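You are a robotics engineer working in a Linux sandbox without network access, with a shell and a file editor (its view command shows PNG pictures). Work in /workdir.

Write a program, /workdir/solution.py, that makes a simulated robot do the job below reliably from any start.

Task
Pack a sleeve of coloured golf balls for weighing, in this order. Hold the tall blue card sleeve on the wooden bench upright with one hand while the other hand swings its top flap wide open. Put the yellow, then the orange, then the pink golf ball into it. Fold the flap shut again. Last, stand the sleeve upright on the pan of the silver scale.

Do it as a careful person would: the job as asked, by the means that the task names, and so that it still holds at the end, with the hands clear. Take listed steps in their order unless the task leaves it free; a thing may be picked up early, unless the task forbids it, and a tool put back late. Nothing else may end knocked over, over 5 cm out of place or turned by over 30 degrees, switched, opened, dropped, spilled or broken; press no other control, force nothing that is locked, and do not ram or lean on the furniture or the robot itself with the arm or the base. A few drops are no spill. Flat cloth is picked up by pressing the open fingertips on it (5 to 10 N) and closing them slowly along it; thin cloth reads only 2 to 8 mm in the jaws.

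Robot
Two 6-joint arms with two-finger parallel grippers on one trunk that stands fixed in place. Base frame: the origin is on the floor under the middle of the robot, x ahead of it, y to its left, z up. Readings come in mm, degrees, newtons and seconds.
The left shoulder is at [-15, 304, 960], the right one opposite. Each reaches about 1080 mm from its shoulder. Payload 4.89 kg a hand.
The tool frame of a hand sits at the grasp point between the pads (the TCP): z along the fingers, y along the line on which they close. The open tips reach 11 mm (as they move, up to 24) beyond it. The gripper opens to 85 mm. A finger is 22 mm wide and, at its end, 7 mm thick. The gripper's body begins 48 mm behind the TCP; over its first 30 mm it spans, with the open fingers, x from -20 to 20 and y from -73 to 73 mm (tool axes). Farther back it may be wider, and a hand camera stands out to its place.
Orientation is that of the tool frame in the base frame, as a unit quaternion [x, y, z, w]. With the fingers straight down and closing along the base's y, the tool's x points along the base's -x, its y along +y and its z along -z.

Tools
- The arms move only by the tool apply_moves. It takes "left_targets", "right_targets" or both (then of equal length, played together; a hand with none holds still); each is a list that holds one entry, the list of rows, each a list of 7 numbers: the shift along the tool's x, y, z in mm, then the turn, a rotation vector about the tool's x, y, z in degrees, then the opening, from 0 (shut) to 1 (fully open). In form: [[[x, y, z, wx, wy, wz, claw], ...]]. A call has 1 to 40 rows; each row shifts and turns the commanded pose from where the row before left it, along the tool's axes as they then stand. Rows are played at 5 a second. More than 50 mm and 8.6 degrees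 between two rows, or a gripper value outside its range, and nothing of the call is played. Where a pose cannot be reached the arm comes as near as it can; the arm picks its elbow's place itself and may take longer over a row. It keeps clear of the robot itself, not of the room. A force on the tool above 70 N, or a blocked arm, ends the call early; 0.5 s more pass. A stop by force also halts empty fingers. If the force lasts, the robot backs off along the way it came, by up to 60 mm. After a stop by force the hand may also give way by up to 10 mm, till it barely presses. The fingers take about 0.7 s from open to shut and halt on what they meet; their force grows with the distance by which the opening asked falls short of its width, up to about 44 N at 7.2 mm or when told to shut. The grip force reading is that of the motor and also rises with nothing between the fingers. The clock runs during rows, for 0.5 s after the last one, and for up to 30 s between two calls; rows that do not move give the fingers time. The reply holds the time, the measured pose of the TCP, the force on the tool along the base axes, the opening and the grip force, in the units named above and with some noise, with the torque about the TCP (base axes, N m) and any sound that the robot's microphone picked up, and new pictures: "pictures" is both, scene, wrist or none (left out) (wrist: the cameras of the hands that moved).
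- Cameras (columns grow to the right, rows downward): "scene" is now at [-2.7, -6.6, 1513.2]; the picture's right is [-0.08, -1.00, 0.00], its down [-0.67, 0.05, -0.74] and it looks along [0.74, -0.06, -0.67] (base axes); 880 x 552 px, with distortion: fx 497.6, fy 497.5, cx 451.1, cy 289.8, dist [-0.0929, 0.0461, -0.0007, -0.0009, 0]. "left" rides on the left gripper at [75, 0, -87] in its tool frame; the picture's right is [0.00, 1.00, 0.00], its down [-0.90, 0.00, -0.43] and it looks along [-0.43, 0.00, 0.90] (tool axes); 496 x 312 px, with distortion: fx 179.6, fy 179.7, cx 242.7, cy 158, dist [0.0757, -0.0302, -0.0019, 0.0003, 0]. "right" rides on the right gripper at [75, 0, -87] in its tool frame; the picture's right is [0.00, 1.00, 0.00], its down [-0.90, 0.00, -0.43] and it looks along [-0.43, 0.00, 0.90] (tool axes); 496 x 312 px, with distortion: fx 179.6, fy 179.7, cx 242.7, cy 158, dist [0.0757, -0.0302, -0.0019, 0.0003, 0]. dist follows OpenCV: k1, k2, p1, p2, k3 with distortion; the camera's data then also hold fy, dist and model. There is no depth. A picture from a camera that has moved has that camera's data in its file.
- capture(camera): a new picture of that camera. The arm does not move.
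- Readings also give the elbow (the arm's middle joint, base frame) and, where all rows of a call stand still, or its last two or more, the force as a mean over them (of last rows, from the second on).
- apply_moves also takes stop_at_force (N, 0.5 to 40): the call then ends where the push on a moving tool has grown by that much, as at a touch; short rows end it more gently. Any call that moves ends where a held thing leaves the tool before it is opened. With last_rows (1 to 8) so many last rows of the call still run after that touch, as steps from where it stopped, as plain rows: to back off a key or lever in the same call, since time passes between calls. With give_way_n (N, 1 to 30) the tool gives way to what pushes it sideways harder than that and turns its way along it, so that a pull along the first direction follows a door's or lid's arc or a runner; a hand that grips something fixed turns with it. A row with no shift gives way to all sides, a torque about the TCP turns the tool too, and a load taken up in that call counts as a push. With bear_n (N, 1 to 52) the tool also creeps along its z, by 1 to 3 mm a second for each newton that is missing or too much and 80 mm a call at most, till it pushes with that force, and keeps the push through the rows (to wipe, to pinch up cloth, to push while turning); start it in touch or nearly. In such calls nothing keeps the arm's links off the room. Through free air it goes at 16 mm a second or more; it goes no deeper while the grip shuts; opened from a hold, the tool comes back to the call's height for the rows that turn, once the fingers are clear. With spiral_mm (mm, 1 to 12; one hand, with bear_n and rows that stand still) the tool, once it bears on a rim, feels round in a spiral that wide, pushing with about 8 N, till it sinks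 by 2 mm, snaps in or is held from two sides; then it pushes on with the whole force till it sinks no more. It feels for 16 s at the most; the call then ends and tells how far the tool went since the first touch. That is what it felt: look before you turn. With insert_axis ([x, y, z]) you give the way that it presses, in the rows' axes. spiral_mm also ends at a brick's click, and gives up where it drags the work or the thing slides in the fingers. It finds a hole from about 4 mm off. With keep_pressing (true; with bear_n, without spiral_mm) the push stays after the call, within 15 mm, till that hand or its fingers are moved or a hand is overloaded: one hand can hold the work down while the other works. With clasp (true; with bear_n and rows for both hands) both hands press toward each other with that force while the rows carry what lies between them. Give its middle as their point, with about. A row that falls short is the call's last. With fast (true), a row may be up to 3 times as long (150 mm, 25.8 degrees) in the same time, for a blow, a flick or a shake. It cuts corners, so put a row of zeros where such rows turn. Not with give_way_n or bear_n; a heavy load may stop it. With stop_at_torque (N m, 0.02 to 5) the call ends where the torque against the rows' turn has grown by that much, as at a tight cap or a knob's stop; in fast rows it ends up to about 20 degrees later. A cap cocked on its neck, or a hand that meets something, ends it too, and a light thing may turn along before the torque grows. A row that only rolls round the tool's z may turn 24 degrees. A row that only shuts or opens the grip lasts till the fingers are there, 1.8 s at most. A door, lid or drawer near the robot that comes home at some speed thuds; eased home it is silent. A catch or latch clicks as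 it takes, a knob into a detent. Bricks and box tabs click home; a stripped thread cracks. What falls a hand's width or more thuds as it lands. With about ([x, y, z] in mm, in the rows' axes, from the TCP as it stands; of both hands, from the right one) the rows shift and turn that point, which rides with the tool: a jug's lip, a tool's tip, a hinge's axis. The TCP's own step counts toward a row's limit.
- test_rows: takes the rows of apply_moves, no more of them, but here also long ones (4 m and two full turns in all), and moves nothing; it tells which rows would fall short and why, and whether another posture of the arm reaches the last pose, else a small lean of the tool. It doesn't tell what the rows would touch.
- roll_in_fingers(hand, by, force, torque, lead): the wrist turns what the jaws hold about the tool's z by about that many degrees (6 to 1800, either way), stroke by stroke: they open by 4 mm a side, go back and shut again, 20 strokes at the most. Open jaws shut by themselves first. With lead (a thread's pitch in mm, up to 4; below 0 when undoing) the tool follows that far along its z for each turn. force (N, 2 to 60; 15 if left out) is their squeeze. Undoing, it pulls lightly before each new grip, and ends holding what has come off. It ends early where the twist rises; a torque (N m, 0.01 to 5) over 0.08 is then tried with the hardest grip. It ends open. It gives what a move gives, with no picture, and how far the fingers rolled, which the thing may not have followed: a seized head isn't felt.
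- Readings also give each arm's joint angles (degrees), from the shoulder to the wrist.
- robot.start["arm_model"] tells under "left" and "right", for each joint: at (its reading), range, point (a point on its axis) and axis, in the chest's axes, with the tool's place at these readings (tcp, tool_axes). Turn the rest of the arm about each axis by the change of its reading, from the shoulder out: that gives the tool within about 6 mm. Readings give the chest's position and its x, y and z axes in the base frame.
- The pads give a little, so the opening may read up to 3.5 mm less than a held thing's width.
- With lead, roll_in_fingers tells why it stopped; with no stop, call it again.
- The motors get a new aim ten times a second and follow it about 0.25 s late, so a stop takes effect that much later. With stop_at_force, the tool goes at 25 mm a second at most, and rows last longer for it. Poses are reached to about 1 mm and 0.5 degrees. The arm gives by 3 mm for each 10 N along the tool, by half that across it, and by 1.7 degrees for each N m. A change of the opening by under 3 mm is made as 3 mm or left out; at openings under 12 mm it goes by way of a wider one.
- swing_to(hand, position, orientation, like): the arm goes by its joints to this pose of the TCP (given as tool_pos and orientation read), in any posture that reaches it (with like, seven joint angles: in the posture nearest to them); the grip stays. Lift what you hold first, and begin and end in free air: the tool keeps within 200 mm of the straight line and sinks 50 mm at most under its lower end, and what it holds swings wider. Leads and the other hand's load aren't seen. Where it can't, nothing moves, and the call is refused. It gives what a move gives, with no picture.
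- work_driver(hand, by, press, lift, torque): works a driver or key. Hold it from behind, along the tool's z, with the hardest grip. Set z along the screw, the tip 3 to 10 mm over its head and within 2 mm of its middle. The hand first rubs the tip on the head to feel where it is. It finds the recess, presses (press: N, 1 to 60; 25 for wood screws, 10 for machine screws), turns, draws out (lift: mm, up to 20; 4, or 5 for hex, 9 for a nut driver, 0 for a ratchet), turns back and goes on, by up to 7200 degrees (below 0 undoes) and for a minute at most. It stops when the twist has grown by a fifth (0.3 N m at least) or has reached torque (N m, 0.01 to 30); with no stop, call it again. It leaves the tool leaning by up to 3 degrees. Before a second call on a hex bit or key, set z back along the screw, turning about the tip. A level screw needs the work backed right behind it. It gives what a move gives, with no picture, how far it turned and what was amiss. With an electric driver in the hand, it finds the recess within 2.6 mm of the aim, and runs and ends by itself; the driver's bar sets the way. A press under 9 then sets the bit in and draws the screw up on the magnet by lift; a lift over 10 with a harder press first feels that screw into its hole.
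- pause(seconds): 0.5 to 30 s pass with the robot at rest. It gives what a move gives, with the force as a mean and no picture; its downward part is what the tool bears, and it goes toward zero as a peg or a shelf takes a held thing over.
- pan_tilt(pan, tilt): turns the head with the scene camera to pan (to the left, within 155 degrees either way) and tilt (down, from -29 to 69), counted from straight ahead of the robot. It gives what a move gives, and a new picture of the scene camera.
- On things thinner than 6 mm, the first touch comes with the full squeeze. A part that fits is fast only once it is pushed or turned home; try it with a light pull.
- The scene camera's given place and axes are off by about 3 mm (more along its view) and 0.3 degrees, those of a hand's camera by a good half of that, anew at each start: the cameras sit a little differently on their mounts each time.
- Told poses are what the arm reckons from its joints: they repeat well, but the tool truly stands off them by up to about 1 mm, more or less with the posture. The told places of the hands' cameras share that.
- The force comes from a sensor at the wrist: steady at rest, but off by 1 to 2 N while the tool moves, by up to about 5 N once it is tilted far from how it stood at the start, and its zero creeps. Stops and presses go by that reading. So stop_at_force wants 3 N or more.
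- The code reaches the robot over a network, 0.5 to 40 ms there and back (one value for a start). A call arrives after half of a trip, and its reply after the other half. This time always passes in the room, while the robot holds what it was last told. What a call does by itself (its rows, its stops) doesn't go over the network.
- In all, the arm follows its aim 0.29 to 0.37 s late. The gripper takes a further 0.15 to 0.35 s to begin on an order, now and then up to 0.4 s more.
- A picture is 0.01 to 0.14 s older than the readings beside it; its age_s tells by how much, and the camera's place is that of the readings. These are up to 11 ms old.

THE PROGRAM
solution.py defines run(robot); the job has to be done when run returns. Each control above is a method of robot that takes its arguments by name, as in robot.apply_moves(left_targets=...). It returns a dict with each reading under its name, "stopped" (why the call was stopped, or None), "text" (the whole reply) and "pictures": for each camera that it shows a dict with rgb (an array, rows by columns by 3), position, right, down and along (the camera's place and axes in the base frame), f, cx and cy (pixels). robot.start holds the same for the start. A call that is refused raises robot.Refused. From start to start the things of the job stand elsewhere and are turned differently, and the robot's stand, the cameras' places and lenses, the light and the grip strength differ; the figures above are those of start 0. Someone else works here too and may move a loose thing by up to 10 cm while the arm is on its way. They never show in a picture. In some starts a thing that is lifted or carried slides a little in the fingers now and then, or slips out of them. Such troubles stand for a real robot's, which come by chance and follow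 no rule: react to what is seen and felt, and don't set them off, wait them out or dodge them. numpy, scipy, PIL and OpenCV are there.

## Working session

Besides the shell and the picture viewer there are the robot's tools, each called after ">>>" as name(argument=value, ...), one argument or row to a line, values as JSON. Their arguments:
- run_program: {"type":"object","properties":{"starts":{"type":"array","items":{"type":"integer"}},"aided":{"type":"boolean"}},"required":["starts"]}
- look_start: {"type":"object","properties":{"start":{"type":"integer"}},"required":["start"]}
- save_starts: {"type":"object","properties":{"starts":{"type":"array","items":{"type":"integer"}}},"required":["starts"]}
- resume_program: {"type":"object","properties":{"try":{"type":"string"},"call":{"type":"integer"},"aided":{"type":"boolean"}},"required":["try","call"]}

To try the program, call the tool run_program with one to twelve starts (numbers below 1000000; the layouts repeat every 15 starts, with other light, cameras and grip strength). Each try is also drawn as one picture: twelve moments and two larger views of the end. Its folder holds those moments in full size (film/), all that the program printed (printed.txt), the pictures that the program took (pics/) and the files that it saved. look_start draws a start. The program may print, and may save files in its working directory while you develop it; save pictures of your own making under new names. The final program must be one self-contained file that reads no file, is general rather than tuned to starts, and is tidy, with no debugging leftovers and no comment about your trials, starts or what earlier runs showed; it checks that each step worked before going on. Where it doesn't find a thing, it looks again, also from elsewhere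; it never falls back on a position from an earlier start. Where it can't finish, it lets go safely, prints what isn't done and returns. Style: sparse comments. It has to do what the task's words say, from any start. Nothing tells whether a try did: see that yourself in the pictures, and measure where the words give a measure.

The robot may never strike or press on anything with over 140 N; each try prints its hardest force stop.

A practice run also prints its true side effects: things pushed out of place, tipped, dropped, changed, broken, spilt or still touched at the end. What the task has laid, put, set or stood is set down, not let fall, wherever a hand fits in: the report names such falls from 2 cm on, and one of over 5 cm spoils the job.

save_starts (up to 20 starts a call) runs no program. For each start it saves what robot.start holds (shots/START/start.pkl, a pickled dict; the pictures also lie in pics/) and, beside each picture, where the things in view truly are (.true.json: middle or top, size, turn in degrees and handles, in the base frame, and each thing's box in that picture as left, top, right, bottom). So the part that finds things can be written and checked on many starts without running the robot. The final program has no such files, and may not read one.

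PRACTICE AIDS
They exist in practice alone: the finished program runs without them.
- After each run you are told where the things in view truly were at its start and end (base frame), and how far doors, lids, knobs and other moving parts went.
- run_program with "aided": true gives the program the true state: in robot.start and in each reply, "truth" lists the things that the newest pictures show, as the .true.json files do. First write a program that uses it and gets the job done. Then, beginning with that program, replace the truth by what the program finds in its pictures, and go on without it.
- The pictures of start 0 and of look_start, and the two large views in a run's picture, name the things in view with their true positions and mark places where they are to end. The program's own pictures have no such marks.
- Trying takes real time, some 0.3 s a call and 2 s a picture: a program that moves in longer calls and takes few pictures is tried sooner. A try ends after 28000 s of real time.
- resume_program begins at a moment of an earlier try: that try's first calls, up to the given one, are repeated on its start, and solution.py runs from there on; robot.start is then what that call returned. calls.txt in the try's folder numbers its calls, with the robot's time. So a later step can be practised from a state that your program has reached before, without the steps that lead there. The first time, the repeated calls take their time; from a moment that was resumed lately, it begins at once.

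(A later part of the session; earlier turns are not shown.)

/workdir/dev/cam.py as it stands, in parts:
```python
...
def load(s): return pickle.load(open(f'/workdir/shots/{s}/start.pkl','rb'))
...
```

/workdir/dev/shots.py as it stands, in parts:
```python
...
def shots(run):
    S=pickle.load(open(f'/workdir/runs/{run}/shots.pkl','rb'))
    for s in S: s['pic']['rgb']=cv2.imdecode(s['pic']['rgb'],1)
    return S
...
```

>>> run_program(
  starts=[8,9,10,11,12,13,14,15,16,17],
  aided=true,
)

```text
start 8: the program ran to its end; ended at 147 s after 107 calls; force stops 0; side effects: none; picture: runs/013_start8/film.png
truly, at the start (base frame, mm): ball sleeve middle [576.0, -361.0, 966.0], turned 25.0 degrees; sleeve end flap middle [578.0, -365.0, 1052.0], turned to 44.8 degrees (shut 0.0, open 150.0); golf ball middle [619.0, 27.0, 935.0], turned -100.0 degrees; golf ball middle [619.0, 130.0, 935.0], turned -110.0 degrees; golf ball middle [619.0, 233.0, 935.0], turned -79.0 degrees; kitchen scale pan top [708.0, -170.0, 918.0], turned -90.0 degrees; kitchen scale tare button middle [604.0, -225.0, 919.0], slid to -0.0 (shut 0.0, open 2.0)
truly, at the end (base frame, mm): ball sleeve middle [713.0, -172.0, 984.0], turned 60.0 degrees; sleeve end flap middle [710.0, -170.0, 1051.0], turned to -0.0 degrees (shut 0.0, open 150.0); kitchen scale pan top [708.0, -170.0, 918.0], turned -90.0 degrees; kitchen scale tare button middle [604.0, -225.0, 919.0], slid to -0.0 (shut 0.0, open 2.0); kitchen scale middle [690.0, -170.0, 909.0], turned -90.0 degrees; ink pad middle [795.0, -325.0, 908.0], turned -90.0 degrees; rubber stamp middle [770.0, -430.0, 939.0], turned -99.0 degrees; tester lever middle [725.0, 580.0, 1183.0], turned to -0.0 degrees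 (shut 0.0, open 55.0); label printer power button middle [890.0, -100.0, 983.0], slid to -0.0 (shut 0.0, open 2.0); sphere case hook middle [603.0, 444.0, 930.0], turned to 0.0 degrees (shut 0.0, open 60.0); marker pen middle [930.0, -300.0, 909.0], turned 102.0 degrees; sphere case lid middle [648.0, 410.0, 957.0], turned to -0.0 degrees (shut 0.0, open 110.0); golf ball middle [722.0, 27.0, 935.0], turned -112.0 degrees; reference sphere case middle [650.0, 410.0, 915.0], turned 90.0 degrees; golf ball middle [671.0, 79.0, 935.0], turned -108.0 degrees; label printer middle [980.0, -71.0, 965.0], turned -94.0 degrees
truly, parts that move: sleeve end flap turns from 0 (shut) to 150 (open) degrees: 44.8 at the start, -0 to 150 on the way, -0 at the end; kitchen scale tare button slides from 0 (shut) to 2 (open) mm: -0 at the start, -0 to -0 on the way, -0 at the end; tester lever turns from 0 (shut) to 55 (open) degrees: -0 at the start, -0 to -0 on the way, -0 at the end; sphere case hook turns from 0 (shut) to 60 (open) degrees: 0 at the start, 0 to 0 on the way, 0 at the end; sphere case lid turns from 0 (shut) to 110 (open) degrees: -0 at the start, -0 to -0 on the way, -0 at the end; tester ram slides from 0 (shut) to 34 (open) mm: -0 at the start, -0 to -0 on the way, -0 at the end; right test bench drawer slides from 0 (shut) to 415 (open) mm: 0 at the start, 0 to 0 on the way, 0 at the end; label printer power button slides from 0 (shut) to 2 (open) mm: -0 at the start, -0 to -0 on the way, -0 at the end

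start 9: the program ran to its end; ended at 152 s after 108 calls; force stops 0; side effects: none; picture: runs/013_start9/film.png
truly, at the start (base frame, mm): ball sleeve middle [668.0, -260.0, 966.0], turned -1.0 degrees; sleeve end flap middle [668.0, -264.0, 1052.0], turned to 44.8 degrees (shut 0.0, open 150.0); golf ball middle [619.0, 77.0, 935.0], turned -100.0 degrees; golf ball middle [619.0, 180.0, 935.0], turned -110.0 degrees; golf ball middle [619.0, 283.0, 935.0], turned -79.0 degrees; kitchen scale pan top [708.0, -120.0, 918.0], turned -90.0 degrees; golf ball middle [670.0, 129.0, 935.0], turned -107.0 degrees; kitchen scale tare button middle [604.0, -175.0, 919.0], slid to -0.0 (shut 0.0, open 2.0); blue sample tray middle [670.0, 180.0, 910.0], turned 90.0 degrees; golf ball middle [670.0, 231.0, 935.0], turned -82.0 degrees; golf ball middle [721.0, 77.0, 935.0], turned -112.0 degrees
truly, at the end (base frame, mm): ball sleeve middle [711.0, -120.0, 984.0], turned 60.0 degrees; sleeve end flap middle [708.0, -118.0, 1051.0], turned to -0.0 degrees (shut 0.0, open 150.0); kitchen scale pan top [708.0, -120.0, 918.0], turned -90.0 degrees; kitchen scale tare button middle [604.0, -175.0, 919.0], slid to -0.0 (shut 0.0, open 2.0); kitchen scale middle [690.0, -120.0, 909.0], turned -90.0 degrees; ink pad middle [795.0, -275.0, 908.0], turned -90.0 degrees; rubber stamp middle [770.0, -380.0, 939.0], turned -99.0 degrees; label printer power button middle [890.0, -50.0, 983.0], slid to -0.0 (shut 0.0, open 2.0); sphere case hook middle [603.0, 494.0, 930.0], turned to 0.0 degrees (shut 0.0, open 60.0); tester lever middle [725.0, 630.0, 1183.0], turned to -0.0 degrees (shut 0.0, open 55.0); marker pen middle [930.0, -250.0, 909.0],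 turned 102.0 degrees; sphere case lid middle [648.0, 460.0, 957.0], turned to -0.0 degrees (shut 0.0, open 110.0); golf ball middle [721.0, 77.0, 935.0], turned -112.0 degrees; reference sphere case middle [650.0, 460.0, 915.0], turned 90.0 degrees; golf ball middle [670.0, 129.0, 935.0], turned -108.0 degrees; label printer middle [980.0, -21.0, 965.0], turned -94.0 degrees
truly, parts that move: sleeve end flap turns from 0 (shut) to 150 (open) degrees: 44.8 at the start, -0 to 150 on the way, -0 at the end; kitchen scale tare button slides from 0 (shut) to 2 (open) mm: -0 at the start, -0 to -0 on the way, -0 at the end; sphere case hook turns from 0 (shut) to 60 (open) degrees: 0 at the start, 0 to 0 on the way, 0 at the end; tester lever turns from 0 (shut) to 55 (open) degrees: -0 at the start, -0 to -0 on the way, -0 at the end; sphere case lid turns from 0 (shut) to 110 (open) degrees: -0 at the start, -0 to -0 on the way, -0 at the end; label printer power button slides from 0 (shut) to 2 (open) mm: -0 at the start, -0 to -0 on the way, -0 at the end; right test bench drawer slides from 0 (shut) to 415 (open) mm: 0 at the start, 0 to 0 on the way, 0 at the end; left test bench drawer slides from 0 (shut) to 415 (open) mm: 0 at the start, 0 to 0 on the way, 0 at the end

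start 10: the program ran to its end; ended at 148 s after 108 calls; force stops 0; side effects: none; picture: runs/013_start10/film.png
truly, at the start (base frame, mm): ball sleeve middle [698.0, -342.0, 966.0], turned 83.0 degrees; sleeve end flap middle [702.0, -342.0, 1052.0], turned to 44.8 degrees (shut 0.0, open 150.0); golf ball middle [669.0, 127.0, 935.0], turned -100.0 degrees; golf ball middle [669.0, 230.0, 935.0], turned -110.0 degrees; golf ball middle [669.0, 333.0, 935.0], turned -79.0 degrees; kitchen scale pan top [758.0, -70.0, 918.0], turned -90.0 degrees
truly, at the end (base frame, mm): ball sleeve middle [767.0, -71.0, 984.0], turned 60.0 degrees; sleeve end flap middle [764.0, -69.0, 1051.0], turned to -0.0 degrees (shut 0.0, open 150.0); kitchen scale pan top [758.0, -70.0, 918.0], turned -90.0 degrees; kitchen scale tare button middle [654.0, -125.0, 919.0], slid to -0.0 (shut 0.0, open 2.0); kitchen scale middle [740.0, -70.0, 909.0], turned -90.0 degrees; ink pad middle [845.0, -225.0, 908.0], turned -90.0 degrees; rubber stamp middle [820.0, -330.0, 939.0], turned -99.0 degrees; label printer power button middle [940.0, 0.0, 983.0], slid to -0.0 (shut 0.0, open 2.0); marker pen middle [980.0, -200.0, 909.0], turned 102.0 degrees; golf ball middle [772.0, 127.0, 935.0], turned -112.0 degrees; sphere case hook middle [653.0, 544.0, 930.0], turned to 0.0 degrees (shut 0.0, open 60.0); sphere case lid middle [698.0, 510.0, 957.0], turned to -0.0 degrees (shut 0.0, open 110.0); golf ball middle [720.0, 179.0, 935.0], turned -107.0 degrees; tester lever middle [775.0, 680.0, 1183.0], turned to -0.0 degrees (shut 0.0, open 55.0); label printer middle [1030.0, 29.0, 965.0], turned -94.0 degrees; reference sphere case middle [700.0, 510.0,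 915.0], turned 90.0 degrees
truly, parts that move: sleeve end flap turns from 0 (shut) to 150 (open) degrees: 44.8 at the start, -0 to 150 on the way, -0 at the end; sphere case hook turns from 0 (shut) to 60 (open) degrees: 0 at the start, 0 to 0 on the way, 0 at the end; sphere case lid turns from 0 (shut) to 110 (open) degrees: -0 at the start, -0 to -0 on the way, -0 at the end; tester lever turns from 0 (shut) to 55 (open) degrees: -0 at the start, -0 to -0 on the way, -0 at the end; kitchen scale tare button slides from 0 (shut) to 2 (open) mm: -0 at the start, -0 to -0 on the way, -0 at the end; right test bench drawer slides from 0 (shut) to 415 (open) mm: 0 at the start, 0 to 0 on the way, 0 at the end; label printer power button slides from 0 (shut) to 2 (open) mm: -0 at the start, -0 to -0 on the way, -0 at the end; left test bench drawer slides from 0 (shut) to 415 (open) mm: 0 at the start, 0 to 0 on the way, 0 at the end

start 11: the program ran to its end; ended at 147 s after 107 calls; force stops 0; side effects: none; picture: runs/013_start11/film.png
truly, at the start (base frame, mm): ball sleeve middle [600.0, -491.0, 966.0], turned -19.0 degrees; sleeve end flap middle [599.0, -495.0, 1052.0], turned to 44.8 degrees (shut 0.0, open 150.0); golf ball middle [669.0, 28.0, 935.0], turned -100.0 degrees; golf ball middle [669.0, 130.0, 935.0], turned -110.0 degrees; golf ball middle [669.0, 233.0, 935.0], turned -79.0 degrees; kitchen scale pan top [758.0, -170.0, 918.0], turned -90.0 degrees; golf ball middle [720.0, 79.0, 935.0], turned -107.0 degrees
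truly, at the end (base frame, mm): ball sleeve middle [762.0, -164.0, 984.0], turned 60.0 degrees; sleeve end flap middle [759.0, -163.0, 1051.0], turned to -0.0 degrees (shut 0.0, open 150.0); kitchen scale pan top [758.0, -170.0, 918.0], turned -90.0 degrees; kitchen scale tare button middle [654.0, -225.0, 919.0], slid to -0.0 (shut 0.0, open 2.0); kitchen scale middle [740.0, -170.0, 909.0], turned -90.0 degrees; ink pad middle [845.0, -325.0, 908.0], turned -90.0 degrees; rubber stamp middle [820.0, -430.0, 939.0], turned -99.0 degrees; label printer power button middle [941.0, -99.0, 983.0], slid to -0.0 (shut 0.0, open 2.0); marker pen middle [980.0, -300.0, 909.0], turned 102.0 degrees; golf ball middle [771.0, 28.0, 935.0], turned -112.0 degrees; sphere case hook middle [653.0, 444.0, 930.0], turned to 0.0 degrees (shut 0.0, open 60.0); tester lever middle [775.0, 581.0, 1183.0], turned to -0.0 degrees (shut 0.0, open 55.0); sphere case lid middle [698.0, 410.0, 957.0], turned to -0.0 degrees (shut 0.0, open 110.0); golf ball middle [720.0, 79.0, 935.0], turned -107.0 degrees; reference sphere case middle [700.0, 410.0, 915.0], turned 90.0 degrees; label printer middle [1030.0, -70.0, 965.0], turned -94.0 degrees
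truly, parts that move: sleeve end flap turns from 0 (shut) to 150 (open) degrees: 44.8 at the start, -0 to 149.7 on the way, -0 at the end; sphere case hook turns from 0 (shut) to 60 (open) degrees: 0 at the start, 0 to 0 on the way, 0 at the end; tester lever turns from 0 (shut) to 55 (open) degrees: -0 at the start, -0 to -0 on the way, -0 at the end; sphere case lid turns from 0 (shut) to 110 (open) degrees: -0 at the start, -0 to -0 on the way, -0 at the end; kitchen scale tare button slides from 0 (shut) to 2 (open) mm: -0 at the start, -0 to -0 on the way, -0 at the end; right test bench drawer slides from 0 (shut) to 415 (open) mm: 0 at the start, 0 to 0 on the way, 0 at the end; label printer power button slides from 0 (shut) to 2 (open) mm: -0 at the start, -0 to -0 on the way, -0 at the end; left test bench drawer slides from 0 (shut) to 415 (open) mm: 0 at the start, 0 to 0 on the way, 0 at the end

start 12: the program ran to its end; ended at 145 s after 108 calls; force stops 0; side effects: none; picture: runs/013_start12/film.png
truly, at the start (base frame, mm): ball sleeve middle [720.0, -295.0, 966.0], turned 65.0 degrees; sleeve end flap middle [724.0, -296.0, 1052.0], turned to 44.8 degrees (shut 0.0, open 150.0); golf ball middle [719.0, 78.0, 935.0], turned -100.0 degrees; golf ball middle [719.0, 180.0, 935.0], turned -110.0 degrees; golf ball middle [719.0, 283.0, 935.0], turned -79.0 degrees; kitchen scale pan top [808.0, -120.0, 918.0], turned -90.0 degrees
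truly, at the end (base frame, mm): ball sleeve middle [807.0, -121.0, 984.0], turned 60.0 degrees; sleeve end flap middle [804.0, -119.0, 1051.0], turned to -0.0 degrees (shut 0.0, open 150.0); kitchen scale pan top [808.0, -120.0, 918.0], turned -90.0 degrees; kitchen scale tare button middle [704.0, -175.0, 919.0], slid to -0.0 (shut 0.0, open 2.0); kitchen scale middle [790.0, -120.0, 909.0], turned -90.0 degrees; ink pad middle [895.0, -275.0, 908.0], turned -90.0 degrees; rubber stamp middle [870.0, -380.0, 939.0], turned -99.0 degrees; label printer power button middle [990.0, -49.0, 983.0], slid to -0.0 (shut 0.0, open 2.0); marker pen middle [1030.0, -250.0, 909.0], turned 102.0 degrees; golf ball middle [821.0, 78.0, 935.0], turned -112.0 degrees; sphere case hook middle [703.0, 494.0, 930.0], turned to 0.0 degrees (shut 0.0, open 60.0); golf ball middle [770.0, 129.0, 935.0], turned -107.0 degrees; sphere case lid middle [748.0, 460.0, 957.0], turned to -0.0 degrees (shut 0.0, open 110.0); label printer middle [1080.0, -20.0, 965.0], turned -94.0 degrees
truly, parts that move: sleeve end flap turns from 0 (shut) to 150 (open) degrees: 44.8 at the start, -0 to 150 on the way, -0 at the end; sphere case hook turns from 0 (shut) to 60 (open) degrees: 0 at the start, 0 to 0 on the way, 0 at the end; sphere case lid turns from 0 (shut) to 110 (open) degrees: -0 at the start, -0 to -0 on the way, -0 at the end; kitchen scale tare button slides from 0 (shut) to 2 (open) mm: -0 at the start, -0 to -0 on the way, -0 at the end; right test bench drawer slides from 0 (shut) to 415 (open) mm: 0 at the start, 0 to 0 on the way, 0 at the end; label printer power button slides from 0 (shut) to 2 (open) mm: -0 at the start, -0 to -0 on the way, -0 at the end; left test bench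 drawer slides from 0 (shut) to 415 (open) mm: 0 at the start, 0 to 0 on the way, 0 at the end

start 13: the program ran to its end; ended at 146 s after 107 calls; force stops 0; side effects: none; picture: runs/013_start13/film.png
truly, at the start (base frame, mm): ball sleeve middle [691.0, -265.0, 966.0], turned 98.0 degrees; sleeve end flap middle [695.0, -264.0, 1052.0], turned to 44.8 degrees (shut 0.0, open 150.0); golf ball middle [719.0, 77.0, 935.0], turned -100.0 degrees; golf ball middle [719.0, 180.0, 935.0], turned -110.0 degrees; golf ball middle [719.0, 283.0, 935.0], turned -79.0 degrees; kitchen scale pan top [808.0, -120.0, 918.0], turned -90.0 degrees
truly, at the end (base frame, mm): ball sleeve middle [798.0, -120.0, 984.0], turned 60.0 degrees; sleeve end flap middle [795.0, -118.0, 1051.0], turned to -0.0 degrees (shut 0.0, open 150.0); kitchen scale pan top [808.0, -120.0, 918.0], turned -90.0 degrees; kitchen scale tare button middle [704.0, -175.0, 919.0], slid to -0.0 (shut 0.0, open 2.0); kitchen scale middle [790.0, -120.0, 909.0], turned -90.0 degrees; ink pad middle [895.0, -275.0, 908.0], turned -90.0 degrees; rubber stamp middle [870.0, -380.0, 939.0], turned -99.0 degrees; marker pen middle [1030.0, -250.0, 909.0], turned 102.0 degrees; golf ball middle [822.0, 77.0, 935.0], turned -112.0 degrees; golf ball middle [770.0, 129.0, 935.0], turned -108.0 degrees; sphere case hook middle [703.0, 494.0, 930.0], turned to 0.0 degrees (shut 0.0, open 60.0); sphere case lid middle [748.0, 460.0, 957.0], turned to -0.0 degrees (shut 0.0, open 110.0)
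truly, parts that move: sleeve end flap turns from 0 (shut) to 150 (open) degrees: 44.8 at the start, -0 to 150 on the way, -0 at the end; sphere case hook turns from 0 (shut) to 60 (open) degrees: 0 at the start, 0 to 0 on the way, 0 at the end; sphere case lid turns from 0 (shut) to 110 (open) degrees: -0 at the start, -0 to -0 on the way, -0 at the end; kitchen scale tare button slides from 0 (shut) to 2 (open) mm: -0 at the start, -0 to -0 on the way, -0 at the end; right test bench drawer slides from 0 (shut) to 415 (open) mm: 0 at the start, 0 to 0 on the way, 0 at the end; label printer power button slides from 0 (shut) to 2 (open) mm: -0 at the start, -0 to -0 on the way, -0 at the end; left test bench drawer slides from 0 (shut) to 415 (open) mm: 0 at the start, 0 to 0 on the way, 0 at the end

start 14: the program ran to its end; ended at 154 s after 107 calls; force stops 0; side effects: none; picture: runs/013_start14/film.png
truly, at the start (base frame, mm): ball sleeve middle [654.0, -348.0, 966.0], turned 18.0 degrees; sleeve end flap middle [655.0, -352.0, 1052.0], turned to 44.8 degrees (shut 0.0, open 150.0); golf ball middle [719.0, 78.0, 935.0], turned -100.0 degrees; golf ball middle [719.0, 180.0, 935.0], turned -110.0 degrees; golf ball middle [719.0, 283.0, 935.0], turned -79.0 degrees; kitchen scale pan top [808.0, -120.0, 918.0], turned -90.0 degrees
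truly, at the end (base frame, mm): ball sleeve middle [811.0, -121.0, 984.0], turned 60.0 degrees; sleeve end flap middle [808.0, -119.0, 1051.0], turned to -0.0 degrees (shut 0.0, open 150.0); kitchen scale pan top [808.0, -120.0, 918.0], turned -90.0 degrees; kitchen scale tare button middle [704.0, -175.0, 919.0], slid to -0.0 (shut 0.0, open 2.0); kitchen scale middle [790.0, -120.0, 909.0], turned -90.0 degrees; ink pad middle [895.0, -275.0, 908.0], turned -90.0 degrees; rubber stamp middle [870.0, -380.0, 939.0], turned -99.0 degrees; label printer power button middle [990.0, -49.0, 983.0], slid to -0.0 (shut 0.0, open 2.0); marker pen middle [1030.0, -250.0, 909.0], turned 102.0 degrees; golf ball middle [822.0, 78.0, 935.0], turned -112.0 degrees; sphere case hook middle [703.0, 494.0, 930.0], turned to 0.0 degrees (shut 0.0, open 60.0); golf ball middle [770.0, 129.0, 935.0], turned -107.0 degrees; sphere case lid middle [748.0, 460.0, 957.0], turned to -0.0 degrees (shut 0.0, open 110.0); label printer middle [1080.0, -20.0, 965.0], turned -94.0 degrees
truly, parts that move: sleeve end flap turns from 0 (shut) to 150 (open) degrees: 44.8 at the start, -0 to 150 on the way, -0 at the end; sphere case hook turns from 0 (shut) to 60 (open) degrees: 0 at the start, 0 to 0 on the way, 0 at the end; sphere case lid turns from 0 (shut) to 110 (open) degrees: -0 at the start, -0 to -0 on the way, -0 at the end; kitchen scale tare button slides from 0 (shut) to 2 (open) mm: -0 at the start, -0 to -0 on the way, -0 at the end; right test bench drawer slides from 0 (shut) to 415 (open) mm: 0 at the start, 0 to 0 on the way, 0 at the end; label printer power button slides from 0 (shut) to 2 (open) mm: -0 at the start, -0 to -0 on the way, -0 at the end; left test bench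 drawer slides from 0 (shut) to 415 (open) mm: 0 at the start, 0 to 0 on the way, 0 at the end

start 15: the program ran to its end; ended at 148 s after 107 calls; force stops 0; side effects: none; picture: runs/013_start15/film.png
truly, at the start (base frame, mm): ball sleeve middle [642.0, -273.0, 966.0], turned -82.0 degrees; sleeve end flap middle [638.0, -273.0, 1052.0], turned to 44.8 degrees (shut 0.0, open 150.0); golf ball middle [669.0, 78.0, 935.0], turned -100.0 degrees; golf ball middle [669.0, 180.0, 935.0], turned -110.0 degrees; golf ball middle [669.0, 283.0, 935.0], turned -79.0 degrees; kitchen scale pan top [758.0, -120.0, 918.0], turned -90.0 degrees; kitchen scale tare button middle [654.0, -175.0, 919.0], slid to -0.0 (shut 0.0, open 2.0); kitchen scale middle [740.0, -120.0, 909.0], turned -90.0 degrees; golf ball middle [720.0, 129.0, 935.0], turned -107.0 degrees
truly, at the end (base frame, mm): ball sleeve middle [757.0, -124.0, 984.0], turned -120.0 degrees; sleeve end flap middle [760.0, -126.0, 1051.0], turned to -0.0 degrees (shut 0.0, open 150.0); kitchen scale pan top [758.0, -120.0, 918.0], turned -90.0 degrees; kitchen scale tare button middle [654.0, -175.0, 919.0], slid to -0.0 (shut 0.0, open 2.0); kitchen scale middle [740.0, -120.0, 909.0], turned -90.0 degrees; ink pad middle [845.0, -275.0, 908.0], turned -90.0 degrees; rubber stamp middle [820.0, -380.0, 939.0], turned -99.0 degrees; label printer power button middle [940.0, -49.0, 983.0], slid to -0.0 (shut 0.0, open 2.0); marker pen middle [980.0, -250.0, 909.0], turned 102.0 degrees; golf ball middle [771.0, 78.0, 935.0], turned -112.0 degrees; sphere case hook middle [653.0, 494.0, 930.0], turned to 0.0 degrees (shut 0.0, open 60.0); sphere case lid middle [698.0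, 460.0, 957.0], turned to -0.0 degrees (shut 0.0, open 110.0); tester lever middle [775.0, 631.0, 1183.0], turned to -0.0 degrees (shut 0.0, open 55.0); golf ball middle [720.0, 129.0, 935.0], turned -107.0 degrees; reference sphere case middle [700.0, 460.0, 915.0], turned 90.0 degrees; label printer middle [1030.0, -20.0, 965.0], turned -94.0 degrees
truly, parts that move: sleeve end flap turns from 0 (shut) to 150 (open) degrees: 44.8 at the start, -0 to 150 on the way, -0 at the end; kitchen scale tare button slides from 0 (shut) to 2 (open) mm: -0 at the start, -0 to -0 on the way, -0 at the end; sphere case hook turns from 0 (shut) to 60 (open) degrees: 0 at the start, 0 to 0 on the way, 0 at the end; sphere case lid turns from 0 (shut) to 110 (open) degrees: -0 at the start, -0 to -0 on the way, -0 at the end; tester lever turns from 0 (shut) to 55 (open) degrees: -0 at the start, -0 to -0 on the way, -0 at the end; right test bench drawer slides from 0 (shut) to 415 (open) mm: 0 at the start, 0 to 0 on the way, 0 at the end; label printer power button slides from 0 (shut) to 2 (open) mm: -0 at the start, -0 to -0 on the way, -0 at the end; left test bench drawer slides from 0 (shut) to 415 (open) mm: 0 at the start, 0 to 0 on the way, 0 at the end

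start 16: the program ran to its end; ended at 174 s after 125 calls; force stops 0; side effects: none; picture: runs/013_start16/film.png
truly, at the start (base frame, mm): ball sleeve middle [634.0, -296.0, 966.0], turned -49.0 degrees; sleeve end flap middle [631.0, -298.0, 1052.0], turned to 44.8 degrees (shut 0.0, open 150.0); golf ball middle [619.0, 128.0, 935.0], turned -100.0 degrees; golf ball middle [619.0, 230.0, 935.0], turned -110.0 degrees; golf ball middle [619.0, 333.0, 935.0], turned -79.0 degrees; kitchen scale pan top [708.0, -70.0, 918.0], turned -90.0 degrees; golf ball middle [670.0, 179.0, 935.0], turned -107.0 degrees; golf ball middle [721.0, 128.0, 935.0], turned -112.0 degrees; golf ball middle [670.0, 282.0, 935.0], turned -82.0 degrees; blue sample tray middle [670.0, 230.0, 910.0], turned 90.0 degrees; kitchen scale tare button middle [604.0, -125.0, 919.0], slid to -0.0 (shut 0.0, open 2.0); kitchen scale middle [690.0, -70.0, 909.0], turned -90.0 degrees; golf ball middle [721.0, 333.0, 935.0], turned -82.0 degrees
truly, at the end (base frame, mm): ball sleeve middle [714.0, -69.0, 984.0], turned 60.0 degrees; sleeve end flap middle [711.0, -67.0, 1051.0], turned to -0.0 degrees (shut 0.0, open 150.0); kitchen scale pan top [708.0, -70.0, 918.0], turned -90.0 degrees; kitchen scale tare button middle [604.0, -125.0, 919.0], slid to -0.0 (shut 0.0, open 2.0); kitchen scale middle [690.0, -70.0, 909.0], turned -90.0 degrees; ink pad middle [795.0, -225.0, 908.0], turned -90.0 degrees; rubber stamp middle [770.0, -330.0, 939.0], turned -99.0 degrees; label printer power button middle [890.0, 1.0, 983.0], slid to -0.0 (shut 0.0, open 2.0); sphere case hook middle [603.0, 544.0, 930.0], turned to 0.0 degrees (shut 0.0, open 60.0); sphere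 case lid middle [648.0, 510.0, 957.0], turned to -0.0 degrees (shut 0.0, open 110.0); marker pen middle [930.0, -200.0, 909.0], turned 102.0 degrees; tester lever middle [725.0, 680.0, 1183.0], turned to -0.0 degrees (shut 0.0, open 55.0); golf ball middle [721.0, 128.0, 935.0], turned -112.0 degrees; reference sphere case middle [650.0, 510.0, 915.0], turned 90.0 degrees; golf ball middle [670.0, 179.0, 935.0], turned -107.0 degrees; label printer middle [980.0, 30.0, 965.0], turned -94.0 degrees
truly, parts that move: sleeve end flap turns from 0 (shut) to 150 (open) degrees: 44.8 at the start, -0 to 150 on the way, -0 at the end; kitchen scale tare button slides from 0 (shut) to 2 (open) mm: -0 at the start, -0 to -0 on the way, -0 at the end; sphere case hook turns from 0 (shut) to 60 (open) degrees: 0 at the start, 0 to 0 on the way, 0 at the end; sphere case lid turns from 0 (shut) to 110 (open) degrees: -0 at the start, -0 to -0 on the way, -0 at the end; tester lever turns from 0 (shut) to 55 (open) degrees: -0 at the start, -0 to -0 on the way, -0 at the end; right test bench drawer slides from 0 (shut) to 415 (open) mm: 0 at the start, 0 to 0 on the way, 0 at the end; label printer power button slides from 0 (shut) to 2 (open) mm: -0 at the start, -0 to -0 on the way, -0 at the end; left test bench drawer slides from 0 (shut) to 415 (open) mm: 0 at the start, 0 to 0 on the way, 0 at the end

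start 17: the program ran to its end; ended at 144 s after 107 calls; force stops 0; side effects: none; picture: runs/013_start17/film.png
truly, at the start (base frame, mm): ball sleeve middle [589.0, -266.0, 966.0], turned 87.0 degrees; sleeve end flap middle [593.0, -266.0, 1052.0], turned to 44.8 degrees (shut 0.0, open 150.0); golf ball middle [619.0, 77.0, 935.0], turned -100.0 degrees; golf ball middle [619.0, 180.0, 935.0], turned -110.0 degrees; golf ball middle [619.0, 283.0, 935.0], turned -79.0 degrees; kitchen scale pan top [708.0, -120.0, 918.0], turned -90.0 degrees; golf ball middle [670.0, 129.0, 935.0], turned -107.0 degrees; golf ball middle [670.0, 231.0, 935.0], turned -82.0 degrees; blue sample tray middle [670.0, 180.0, 910.0], turned 90.0 degrees; golf ball middle [721.0, 77.0, 935.0], turned -112.0 degrees
truly, at the end (base frame, mm): ball sleeve middle [707.0, -115.0, 984.0], turned 60.0 degrees; sleeve end flap middle [704.0, -113.0, 1051.0], turned to -0.0 degrees (shut 0.0, open 150.0); kitchen scale pan top [708.0, -120.0, 918.0], turned -90.0 degrees; kitchen scale tare button middle [604.0, -175.0, 919.0], slid to -0.0 (shut 0.0, open 2.0); kitchen scale middle [690.0, -120.0, 909.0], turned -90.0 degrees; ink pad middle [795.0, -275.0, 908.0], turned -90.0 degrees; rubber stamp middle [770.0, -380.0, 939.0], turned -99.0 degrees; label printer power button middle [890.0, -50.0, 983.0], slid to -0.0 (shut 0.0, open 2.0); sphere case hook middle [603.0, 494.0, 930.0], turned to 0.0 degrees (shut 0.0, open 60.0); tester lever middle [725.0, 630.0, 1183.0], turned to -0.0 degrees (shut 0.0, open 55.0); sphere case lid middle [648.0, 460.0, 957.0], turned to -0.0 degrees (shut 0.0, open 110.0); marker pen middle [930.0, -250.0, 909.0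], turned 102.0 degrees; golf ball middle [721.0, 77.0, 935.0], turned -112.0 degrees; reference sphere case middle [650.0, 460.0, 915.0], turned 90.0 degrees; golf ball middle [670.0, 129.0, 935.0], turned -108.0 degrees; label printer middle [980.0, -21.0, 965.0], turned -94.0 degrees
truly, parts that move: sleeve end flap turns from 0 (shut) to 150 (open) degrees: 44.8 at the start, -0 to 150 on the way, -0 at the end; sphere case hook turns from 0 (shut) to 60 (open) degrees: 0 at the start, 0 to 0 on the way, 0 at the end; tester lever turns from 0 (shut) to 55 (open) degrees: -0 at the start, -0 to -0 on the way, -0 at the end; sphere case lid turns from 0 (shut) to 110 (open) degrees: -0 at the start, -0 to -0 on the way, -0 at the end; kitchen scale tare button slides from 0 (shut) to 2 (open) mm: -0 at the start, -0 to -0 on the way, -0 at the end; right test bench drawer slides from 0 (shut) to 415 (open) mm: 0 at the start, 0 to 0 on the way, 0 at the end; label printer power button slides from 0 (shut) to 2 (open) mm: -0 at the start, -0 to -0 on the way, -0 at the end; left test bench drawer slides from 0 (shut) to 415 (open) mm: 0 at the start, 0 to 0 on the way, 0 at the end
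```

```bash
cd /workdir; python3 dev/an.py 013
```

```text
013_start10 39:[  0.   1. -11.]w42.5 | 40:[ 1. -5. -9.]w42.5 | 42:[  1.  -5. -10.]w42.5 | 44 jaws<put_ball heard: thud | 58:[ -0.   0. -10.]w42.5 | 77:[  0.   2. -10.]w42.5
013_start11 38:[-0. -1. -6.]w42.4 | 39:[ 1. -5. -5.]w42.4 | 41:[ 1. -4. -5.]w42.4 | 57:[-0. -3. -6.]w42.4 | 76:[-0. -2. -7.]w42.4
013_start12 39:[ 1.  0. -8.]w42.4 | 40:[ 1. -5. -5.]w42.4 | 42:[ 2. -4. -5.]w42.4 | 58:[ 0. -0. -7.]w42.4 | 59:[ 1. -1. -4.]w42.4 | 61:[-0.  2. -3.]w42.0 | 77:[ 0.  1. -8.]w42.4
013_start13 38:[ 0. -3. -8.]w42.5 | 39:[ 1. -6. -5.]w42.5 | 41:[ 1. -6. -5.]w42.5 | 57:[-0. -3. -7.]w42.5 | 76:[-0. -2. -8.]w42.5 | 77:[-0. -2. -2.]w42.0
013_start14 38:[ 0. -1. -6.]w42.3 | 39:[ 1. -5. -4.]w42.3 | 41:[ 1. -5. -4.]w42.3 | 43 jaws<put_ball heard: thud | 57:[ 1. -2. -6.]w42.3 | 58:[ 0. -0. -2.]w42.0 | 76:[ 0. -1. -7.]w42.3
013_start15 38:[ -0.   2. -14.]w42.3 | 39:[  1.  -7. -12.]w42.3 | 41:[  0.  -6. -13.]w42.3 | 57:[  0.   2. -14.]w42.3 | 76:[  0.   2. -14.]w42.3
013_start16 56:[ 0.  0. -8.]w42.5 | 57:[ 1. -4. -6.]w42.5 | 59:[ 2. -4. -6.]w42.5 | 75:[-0.  0. -8.]w42.5 | 94:[-0.  1. -8.]w42.5
013_start17 38:[ 0. -2. -9.]w42.5 | 39:[ 0. -6. -6.]w42.5 | 41:[ 1. -6. -7.]w42.5 | 57:[  0.  -1. -10.]w42.5 | 76:[  0.  -0. -10.]w42.5
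013_start8 37:[ 1.  0. -5.]w42.3 | 38:[-0.  0. -5.]w42.3 | 39:[ 1. -3. -4.]w42.3 | 41:[ 1.  1. -2.]w42.0 | 56:[ 0.  1. -5.]w42.3 | 57:[ 0.  1. -6.]w42.3 | 58:[ 1.  1. -0.]w42.0 | 60:[ 0.  0. -0.]w42.0 | 76:[ 0.  0. -6.]w42.3 | 77:[ 1. -4. -5.]w42.3
013_start9 39:[ 1. -2. -8.]w42.5 | 40:[ 1. -5. -5.]w42.5 | 42:[ 1. -5. -5.]w42.5 | 58:[ 0. -1. -7.]w42.5 | 77:[-0. -0. -8.]w42.5
```

```bash
cd /workdir; for r in runs/011* runs/012* runs/013*; do n=${r##*start}; python3 - $r $n <<'E'
import sys,re,json,pickle,numpy as np
sys.path.insert(0,'dev')
r,n=sys.argv[1:]
T=json.load(open(f'shots/{n}/pics/000_scene.true.json'))['things']
S=pickle.load(open(r+'/shots.pkl','rb'))
first={}
for t in T: first.setdefault(t['name'],[]).append(t.get('centre') or t.get('top'))
out=set()
for s in S:
    for t in s['truth'] or []:
        c=t.get('centre') or t.get('top'); nm=t['name']
        if nm in('ball sleeve','sleeve end flap') and s['n']>10: continue
        if nm=='golf ball' and (c[2]!=935): continue
        if nm=='golf ball': 
            pan=[x for x in T if x['name']=='kitchen scale pan'][0]['top']; d=np.subtract(c,pan)[:2]
            if min(np.linalg.norm(d-np.array(q)) for q in [(-89,198),(-89,300),(-89,403),(-38,249),(-38,352),(13,198),(13,403)])>4: out.add((nm,tuple(d)))
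            continue
        if nm in first:
            if min(np.linalg.norm(np.subtract(c,f)) for f in first[nm])>4: out.add((nm,tuple(c)))
        else: first[nm]=[c]
L=open(r+'/log.txt').read()
print(n,out,'ballw',sorted(set(re.findall(r'w4[56789]\.\d/(\d+)',L)))[:3],'holdw',sorted(set(re.findall(r'right .* w(4\d\.\d)',L))))
E
done
```

```text
1 set() ballw ['15', '16', '18'] holdw ['45.2', '45.6', '46.2']
0 set() ballw ['20', '24', '25'] holdw ['45.9', '47.3']
2 set() ballw ['13', '14', '16'] holdw ['45.9', '46.9']
3 set() ballw ['15', '17', '18'] holdw ['46.1', '46.8']
4 set() ballw ['14', '15', '21'] holdw ['46.0', '46.8']
5 set() ballw ['14', '15', '17'] holdw ['46.0', '46.8']
6 set() ballw ['10', '12', '13'] holdw ['46.0', '46.8']
10 set() ballw ['12', '13', '15'] holdw ['45.9', '46.8']
11 set() ballw ['16', '17', '19'] holdw ['46.0', '46.8']
12 set() ballw ['17', '18', '21'] holdw ['46.0', '46.7']
13 set() ballw ['11', '12', '14'] holdw ['46.0', '46.5', '46.8']
14 set() ballw ['17', '24', '25'] holdw ['46.1', '46.7']
15 set() ballw ['10', '11', '12'] holdw ['45.9', '46.5', '46.8']
16 set() ballw ['12', '13', '16'] holdw ['46.0', '46.9']
17 set() ballw ['11', '12', '13'] holdw ['45.9', '46.9']
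8 set() ballw ['18', '19', '22'] holdw ['45.6', '46.8']
9 set() ballw ['13', '14', '15'] holdw ['46.1', '46.8']
```

>>> run_program(
  starts=[22,37,48,59,64,71],
)

```text
start 22: the program ran to its end; ended at 154 s after 108 calls; force stops 0; side effects: none; picture: runs/014_start22/film.png
truly, at the start (base frame, mm): ball sleeve middle [672.0, -301.0, 966.0], turned 42.0 degrees; sleeve end flap middle [675.0, -304.0, 1052.0], turned to 44.8 degrees (shut 0.0, open 150.0); golf ball middle [669.0, 127.0, 935.0], turned -100.0 degrees; golf ball middle [669.0, 230.0, 935.0], turned -110.0 degrees; golf ball middle [669.0, 333.0, 935.0], turned -79.0 degrees; kitchen scale pan top [758.0, -70.0, 918.0], turned -90.0 degrees
truly, at the end (base frame, mm): ball sleeve middle [763.0, -70.0, 984.0], turned 60.0 degrees; sleeve end flap middle [760.0, -68.0, 1051.0], turned to -0.0 degrees (shut 0.0, open 150.0); kitchen scale pan top [758.0, -70.0, 918.0], turned -90.0 degrees; kitchen scale tare button middle [654.0, -125.0, 919.0], slid to -0.0 (shut 0.0, open 2.0); kitchen scale middle [740.0, -70.0, 909.0], turned -90.0 degrees; ink pad middle [845.0, -225.0, 908.0], turned -90.0 degrees; rubber stamp middle [820.0, -330.0, 939.0], turned -99.0 degrees; marker pen middle [980.0, -200.0, 909.0], turned 102.0 degrees; golf ball middle [772.0, 127.0, 935.0], turned -112.0 degrees; sphere case hook middle [653.0, 544.0, 930.0], turned to 0.0 degrees (shut 0.0, open 60.0); sphere case lid middle [698.0, 510.0, 957.0], turned to -0.0 degrees (shut 0.0, open 110.0); golf ball middle [720.0, 179.0, 935.0], turned -107.0 degrees; tester lever middle [775.0, 680.0, 1183.0], turned to -0.0 degrees (shut 0.0, open 55.0); label printer middle [1030.0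, 29.0, 965.0], turned -94.0 degrees; reference sphere case middle [700.0, 510.0, 915.0], turned 90.0 degrees
truly, parts that move: sleeve end flap turns from 0 (shut) to 150 (open) degrees: 44.8 at the start, -0 to 150 on the way, -0 at the end; sphere case hook turns from 0 (shut) to 60 (open) degrees: 0 at the start, 0 to 0 on the way, 0 at the end; sphere case lid turns from 0 (shut) to 110 (open) degrees: -0 at the start, -0 to -0 on the way, -0 at the end; tester lever turns from 0 (shut) to 55 (open) degrees: -0 at the start, -0 to -0 on the way, -0 at the end; kitchen scale tare button slides from 0 (shut) to 2 (open) mm: -0 at the start, -0 to -0 on the way, -0 at the end; right test bench drawer slides from 0 (shut) to 415 (open) mm: 0 at the start, 0 to 0 on the way, 0 at the end; label printer power button slides from 0 (shut) to 2 (open) mm: -0 at the start, -0 to -0 on the way, -0 at the end; left test bench drawer slides from 0 (shut) to 415 (open) mm: 0 at the start, 0 to 0 on the way, 0 at the end

start 37: the program ran to its end; ended at 150 s after 108 calls; force stops 0; side effects: none; picture: runs/014_start37/film.png
truly, at the start (base frame, mm): ball sleeve middle [672.0, -301.0, 966.0], turned 42.0 degrees; sleeve end flap middle [675.0, -304.0, 1052.0], turned to 44.8 degrees (shut 0.0, open 150.0); golf ball middle [669.0, 127.0, 935.0], turned -100.0 degrees; golf ball middle [669.0, 230.0, 935.0], turned -110.0 degrees; golf ball middle [669.0, 333.0, 935.0], turned -79.0 degrees; kitchen scale pan top [758.0, -70.0, 918.0], turned -90.0 degrees
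truly, at the end (base frame, mm): ball sleeve middle [766.0, -65.0, 984.0], turned 60.0 degrees; sleeve end flap middle [763.0, -63.0, 1051.0], turned to -0.0 degrees (shut 0.0, open 150.0); kitchen scale pan top [758.0, -70.0, 918.0], turned -90.0 degrees; kitchen scale tare button middle [654.0, -125.0, 919.0], slid to -0.0 (shut 0.0, open 2.0); kitchen scale middle [740.0, -70.0, 909.0], turned -90.0 degrees; ink pad middle [845.0, -225.0, 908.0], turned -90.0 degrees; rubber stamp middle [820.0, -330.0, 939.0], turned -99.0 degrees; label printer power button middle [940.0, 0.0, 983.0], slid to -0.0 (shut 0.0, open 2.0); marker pen middle [980.0, -200.0, 909.0], turned 102.0 degrees; golf ball middle [771.0, 127.0, 935.0], turned -112.0 degrees; sphere case hook middle [653.0, 544.0, 930.0], turned to 0.0 degrees (shut 0.0, open 60.0); sphere case lid middle [698.0, 510.0, 957.0], turned to -0.0 degrees (shut 0.0, open 110.0); golf ball middle [720.0, 179.0, 935.0], turned -108.0 degrees; tester lever middle [775.0, 680.0, 1183.0], turned to -0.0 degrees (shut 0.0, open 55.0); label printer middle [1030.0, 29.0, 965.0], turned -94.0 degrees; reference sphere case middle [700.0, 510.0, 915.0], turned 90.0 degrees
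truly, parts that move: sleeve end flap turns from 0 (shut) to 150 (open) degrees: 44.8 at the start, -0 to 150 on the way, -0 at the end; sphere case hook turns from 0 (shut) to 60 (open) degrees: 0 at the start, 0 to 0 on the way, 0 at the end; sphere case lid turns from 0 (shut) to 110 (open) degrees: -0 at the start, -0 to -0 on the way, -0 at the end; tester lever turns from 0 (shut) to 55 (open) degrees: -0 at the start, -0 to -0 on the way, -0 at the end; kitchen scale tare button slides from 0 (shut) to 2 (open) mm: -0 at the start, -0 to -0 on the way, -0 at the end; right test bench drawer slides from 0 (shut) to 415 (open) mm: 0 at the start, 0 to 0 on the way, 0 at the end; label printer power button slides from 0 (shut) to 2 (open) mm: -0 at the start, -0 to -0 on the way, -0 at the end; left test bench drawer slides from 0 (shut) to 415 (open) mm: 0 at the start, 0 to 0 on the way, 0 at the end

start 48: the program ran to its end; ended at 151 s after 107 calls; force stops 0; side effects: none; picture: runs/014_start48/film.png
truly, at the start (base frame, mm): ball sleeve middle [638.0, -480.0, 966.0], turned 10.0 degrees; sleeve end flap middle [639.0, -484.0, 1052.0], turned to 44.8 degrees (shut 0.0, open 150.0); golf ball middle [669.0, 28.0, 935.0], turned -100.0 degrees; golf ball middle [669.0, 130.0, 935.0], turned -110.0 degrees; golf ball middle [669.0, 233.0, 935.0], turned -79.0 degrees; kitchen scale pan top [758.0, -170.0, 918.0], turned -90.0 degrees
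truly, at the end (base frame, mm): ball sleeve middle [757.0, -160.0, 984.0], turned 60.0 degrees; sleeve end flap middle [754.0, -158.0, 1051.0], turned to -0.0 degrees (shut 0.0, open 150.0); kitchen scale pan top [758.0, -170.0, 918.0], turned -90.0 degrees; kitchen scale tare button middle [654.0, -225.0, 919.0], slid to -0.0 (shut 0.0, open 2.0); kitchen scale middle [740.0, -170.0, 909.0], turned -90.0 degrees; ink pad middle [845.0, -325.0, 908.0], turned -90.0 degrees; rubber stamp middle [820.0, -430.0, 939.0], turned -99.0 degrees; label printer power button middle [941.0, -99.0, 983.0], slid to -0.0 (shut 0.0, open 2.0); marker pen middle [980.0, -300.0, 909.0], turned 102.0 degrees; golf ball middle [772.0, 28.0, 935.0], turned -112.0 degrees; sphere case hook middle [653.0, 444.0, 930.0], turned to 0.0 degrees (shut 0.0, open 60.0); tester lever middle [775.0, 581.0, 1183.0], turned to -0.0 degrees (shut 0.0, open 55.0); sphere case lid middle [698.0, 410.0, 957.0], turned to -0.0 degrees (shut 0.0, open 110.0); golf ball middle [720.0, 79.0, 935.0], turned -107.0 degrees; reference sphere case middle [700.0, 410.0, 915.0], turned 90.0 degrees; label printer middle [1030.0, -70.0, 965.0], turned -94.0 degrees
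truly, parts that move: sleeve end flap turns from 0 (shut) to 150 (open) degrees: 44.8 at the start, -0 to 150 on the way, -0 at the end; tester lever turns from 0 (shut) to 55 (open) degrees: -0 at the start, -0 to -0 on the way, -0 at the end; sphere case hook turns from 0 (shut) to 60 (open) degrees: 0 at the start, 0 to 0 on the way, 0 at the end; sphere case lid turns from 0 (shut) to 110 (open) degrees: -0 at the start, -0 to -0 on the way, -0 at the end; kitchen scale tare button slides from 0 (shut) to 2 (open) mm: -0 at the start, -0 to -0 on the way, -0 at the end; right test bench drawer slides from 0 (shut) to 415 (open) mm: 0 at the start, 0 to 0 on the way, 0 at the end; label printer power button slides from 0 (shut) to 2 (open) mm: -0 at the start, -0 to -0 on the way, -0 at the end; left test bench drawer slides from 0 (shut) to 415 (open) mm: 0 at the start, 0 to 0 on the way, 0 at the end

start 59: the program ran to its end; ended at 149 s after 107 calls; force stops 0; side effects: none; picture: runs/014_start59/film.png
truly, at the start (base frame, mm): ball sleeve middle [654.0, -348.0, 966.0], turned 18.0 degrees; sleeve end flap middle [655.0, -352.0, 1052.0], turned to 44.8 degrees (shut 0.0, open 150.0); golf ball middle [719.0, 77.0, 935.0], turned -100.0 degrees; golf ball middle [719.0, 180.0, 935.0], turned -110.0 degrees; golf ball middle [719.0, 283.0, 935.0], turned -79.0 degrees; kitchen scale pan top [808.0, -120.0, 918.0], turned -90.0 degrees
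truly, at the end (base frame, mm): ball sleeve middle [810.0, -117.0, 984.0], turned 60.0 degrees; sleeve end flap middle [807.0, -115.0, 1051.0], turned to -0.0 degrees (shut 0.0, open 150.0); kitchen scale pan top [808.0, -120.0, 918.0], turned -90.0 degrees; kitchen scale tare button middle [704.0, -175.0, 919.0], slid to -0.0 (shut 0.0, open 2.0); kitchen scale middle [790.0, -120.0, 909.0], turned -90.0 degrees; ink pad middle [895.0, -275.0, 908.0], turned -90.0 degrees; rubber stamp middle [870.0, -380.0, 939.0], turned -99.0 degrees; marker pen middle [1030.0, -250.0, 909.0], turned 102.0 degrees; golf ball middle [821.0, 77.0, 935.0], turned -112.0 degrees; golf ball middle [770.0, 129.0, 935.0], turned -107.0 degrees; sphere case hook middle [703.0, 494.0, 930.0], turned to 0.0 degrees (shut 0.0, open 60.0); label printer middle [1080.0, -21.0, 965.0], turned -94.0 degrees; sphere case lid middle [748.0, 460.0, 957.0], turned to -0.0 degrees (shut 0.0, open 110.0)
truly, parts that move: sleeve end flap turns from 0 (shut) to 150 (open) degrees: 44.8 at the start, -0 to 150 on the way, -0 at the end; sphere case hook turns from 0 (shut) to 60 (open) degrees: 0 at the start, 0 to 0 on the way, 0 at the end; sphere case lid turns from 0 (shut) to 110 (open) degrees: -0 at the start, -0 to -0 on the way, -0 at the end; kitchen scale tare button slides from 0 (shut) to 2 (open) mm: -0 at the start, -0 to -0 on the way, -0 at the end; right test bench drawer slides from 0 (shut) to 415 (open) mm: 0 at the start, 0 to 0 on the way, 0 at the end; label printer power button slides from 0 (shut) to 2 (open) mm: -0 at the start, -0 to -0 on the way, -0 at the end; left test bench drawer slides from 0 (shut) to 415 (open) mm: 0 at the start, 0 to 0 on the way, 0 at the end

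start 64: the program ran to its end; ended at 118 s after 88 calls; force stops 0; side effects: sleeve is still touched; ball orange is still touched; sleeve flap is still touched; picture: runs/014_start64/film.png
truly, at the start (base frame, mm): ball sleeve middle [592.0, -391.0, 966.0], turned 36.0 degrees; sleeve end flap middle [594.0, -394.0, 1052.0], turned to 44.8 degrees (shut 0.0, open 150.0); golf ball middle [619.0, 78.0, 935.0], turned -100.0 degrees; golf ball middle [619.0, 180.0, 935.0], turned -110.0 degrees; golf ball middle [619.0, 283.0, 935.0], turned -79.0 degrees; kitchen scale pan top [708.0, -120.0, 918.0], turned -90.0 degrees
truly, at the end (base frame, mm): ball sleeve middle [569.0, -257.0, 968.0], turned 101.0 degrees; sleeve end flap middle [571.0, -257.0, 1061.0], turned to 67.9 degrees (shut 0.0, open 150.0); golf ball middle [564.0, -258.0, 1011.0], turned -117.0 degrees; golf ball middle [575.0, -302.0, 1033.0], turned 34.0 degrees; golf ball middle [551.0, -267.0, 1050.0], turned -70.0 degrees; kitchen scale pan top [708.0, -120.0, 918.0], turned -90.0 degrees; kitchen scale tare button middle [604.0, -175.0, 919.0], slid to -0.0 (shut 0.0, open 2.0); kitchen scale middle [690.0, -120.0, 909.0], turned -90.0 degrees; ink pad middle [795.0, -275.0, 908.0], turned -90.0 degrees; rubber stamp middle [770.0, -380.0, 939.0], turned -99.0 degrees; marker pen middle [930.0, -250.0, 909.0], turned 102.0 degrees; golf ball middle [721.0, 78.0, 935.0], turned -112.0 degrees; label printer power button middle [890.0, -49.0, 983.0], slid to -0.0 (shut 0.0, open 2.0); golf ball middle [670.0, 129.0, 935.0], turned -107.0 degrees; right test bench drawer middle [715.0, -604.0, 777.0], slid to 0.0 (shut 0.0, open 415.0); index card middle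 [830.0, -600.0, 900.0], turned 90.0 degrees
truly, parts that move: sleeve end flap turns from 0 (shut) to 150 (open) degrees: 44.8 at the start, 44.2 to 150 on the way, 67.9 at the end; sphere case hook turns from 0 (shut) to 60 (open) degrees: 0 at the start, 0 to 0 on the way, 0 at the end; tester lever turns from 0 (shut) to 55 (open) degrees: -0 at the start, -0 to -0 on the way, -0 at the end; sphere case lid turns from 0 (shut) to 110 (open) degrees: -0 at the start, -0 to -0 on the way, -0 at the end; kitchen scale tare button slides from 0 (shut) to 2 (open) mm: -0 at the start, -0 to -0 on the way, -0 at the end; right test bench drawer slides from 0 (shut) to 415 (open) mm: 0 at the start, 0 to 0 on the way, 0 at the end; label printer power button slides from 0 (shut) to 2 (open) mm: -0 at the start, -0 to -0 on the way, -0 at the end; left test bench drawer slides from 0 (shut) to 415 (open) mm: 0 at the start, 0 to 0 on the way, 0 at the end
the left arm fell short

start 71: the program ran to its end; ended at 146 s after 107 calls; force stops 0; side effects: none; picture: runs/014_start71/film.png
truly, at the start (base frame, mm): ball sleeve middle [600.0, -491.0, 966.0], turned -19.0 degrees; sleeve end flap middle [599.0, -495.0, 1052.0], turned to 44.8 degrees (shut 0.0, open 150.0); golf ball middle [669.0, 28.0, 935.0], turned -100.0 degrees; golf ball middle [669.0, 130.0, 935.0], turned -110.0 degrees; golf ball middle [669.0, 233.0, 935.0], turned -79.0 degrees; kitchen scale pan top [758.0, -170.0, 918.0], turned -90.0 degrees; golf ball middle [720.0, 79.0, 935.0], turned -107.0 degrees
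truly, at the end (base frame, mm): ball sleeve middle [765.0, -170.0, 984.0], turned 60.0 degrees; sleeve end flap middle [762.0, -168.0, 1051.0], turned to -0.0 degrees (shut 0.0, open 150.0); kitchen scale pan top [758.0, -170.0, 918.0], turned -90.0 degrees; kitchen scale tare button middle [654.0, -225.0, 919.0], slid to -0.0 (shut 0.0, open 2.0); kitchen scale middle [740.0, -170.0, 909.0], turned -90.0 degrees; ink pad middle [845.0, -325.0, 908.0], turned -90.0 degrees; rubber stamp middle [820.0, -430.0, 939.0], turned -99.0 degrees; label printer power button middle [941.0, -99.0, 983.0], slid to -0.0 (shut 0.0, open 2.0); marker pen middle [980.0, -300.0, 909.0], turned 102.0 degrees; golf ball middle [771.0, 28.0, 935.0], turned -112.0 degrees; tester lever middle [775.0, 581.0, 1183.0], turned to -0.0 degrees (shut 0.0, open 55.0); sphere case hook middle [653.0, 444.0, 930.0], turned to 0.0 degrees (shut 0.0, open 60.0); sphere case lid middle [698.0, 410.0, 957.0], turned to -0.0 degrees (shut 0.0, open 110.0); golf ball middle [720.0, 79.0, 935.0], turned -107.0 degrees; label printer middle [1030.0, -70.0, 965.0], turned -94.0 degrees; reference sphere case middle [700.0, 410.0, 915.0], turned 90.0 degrees
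truly, parts that move: sleeve end flap turns from 0 (shut) to 150 (open) degrees: 44.8 at the start, -0 to 148.6 on the way, -0 at the end; tester lever turns from 0 (shut) to 55 (open) degrees: -0 at the start, -0 to -0 on the way, -0 at the end; sphere case hook turns from 0 (shut) to 60 (open) degrees: 0 at the start, 0 to 0 on the way, 0 at the end; sphere case lid turns from 0 (shut) to 110 (open) degrees: -0 at the start, -0 to -0 on the way, -0 at the end; kitchen scale tare button slides from 0 (shut) to 2 (open) mm: -0 at the start, -0 to -0 on the way, -0 at the end; right test bench drawer slides from 0 (shut) to 415 (open) mm: 0 at the start, 0 to 0 on the way, 0 at the end; label printer power button slides from 0 (shut) to 2 (open) mm: -0 at the start, -0 to -0 on the way, -0 at the end; left test bench drawer slides from 0 (shut) to 415 (open) mm: 0 at the start, 0 to 0 on the way, 0 at the end
```

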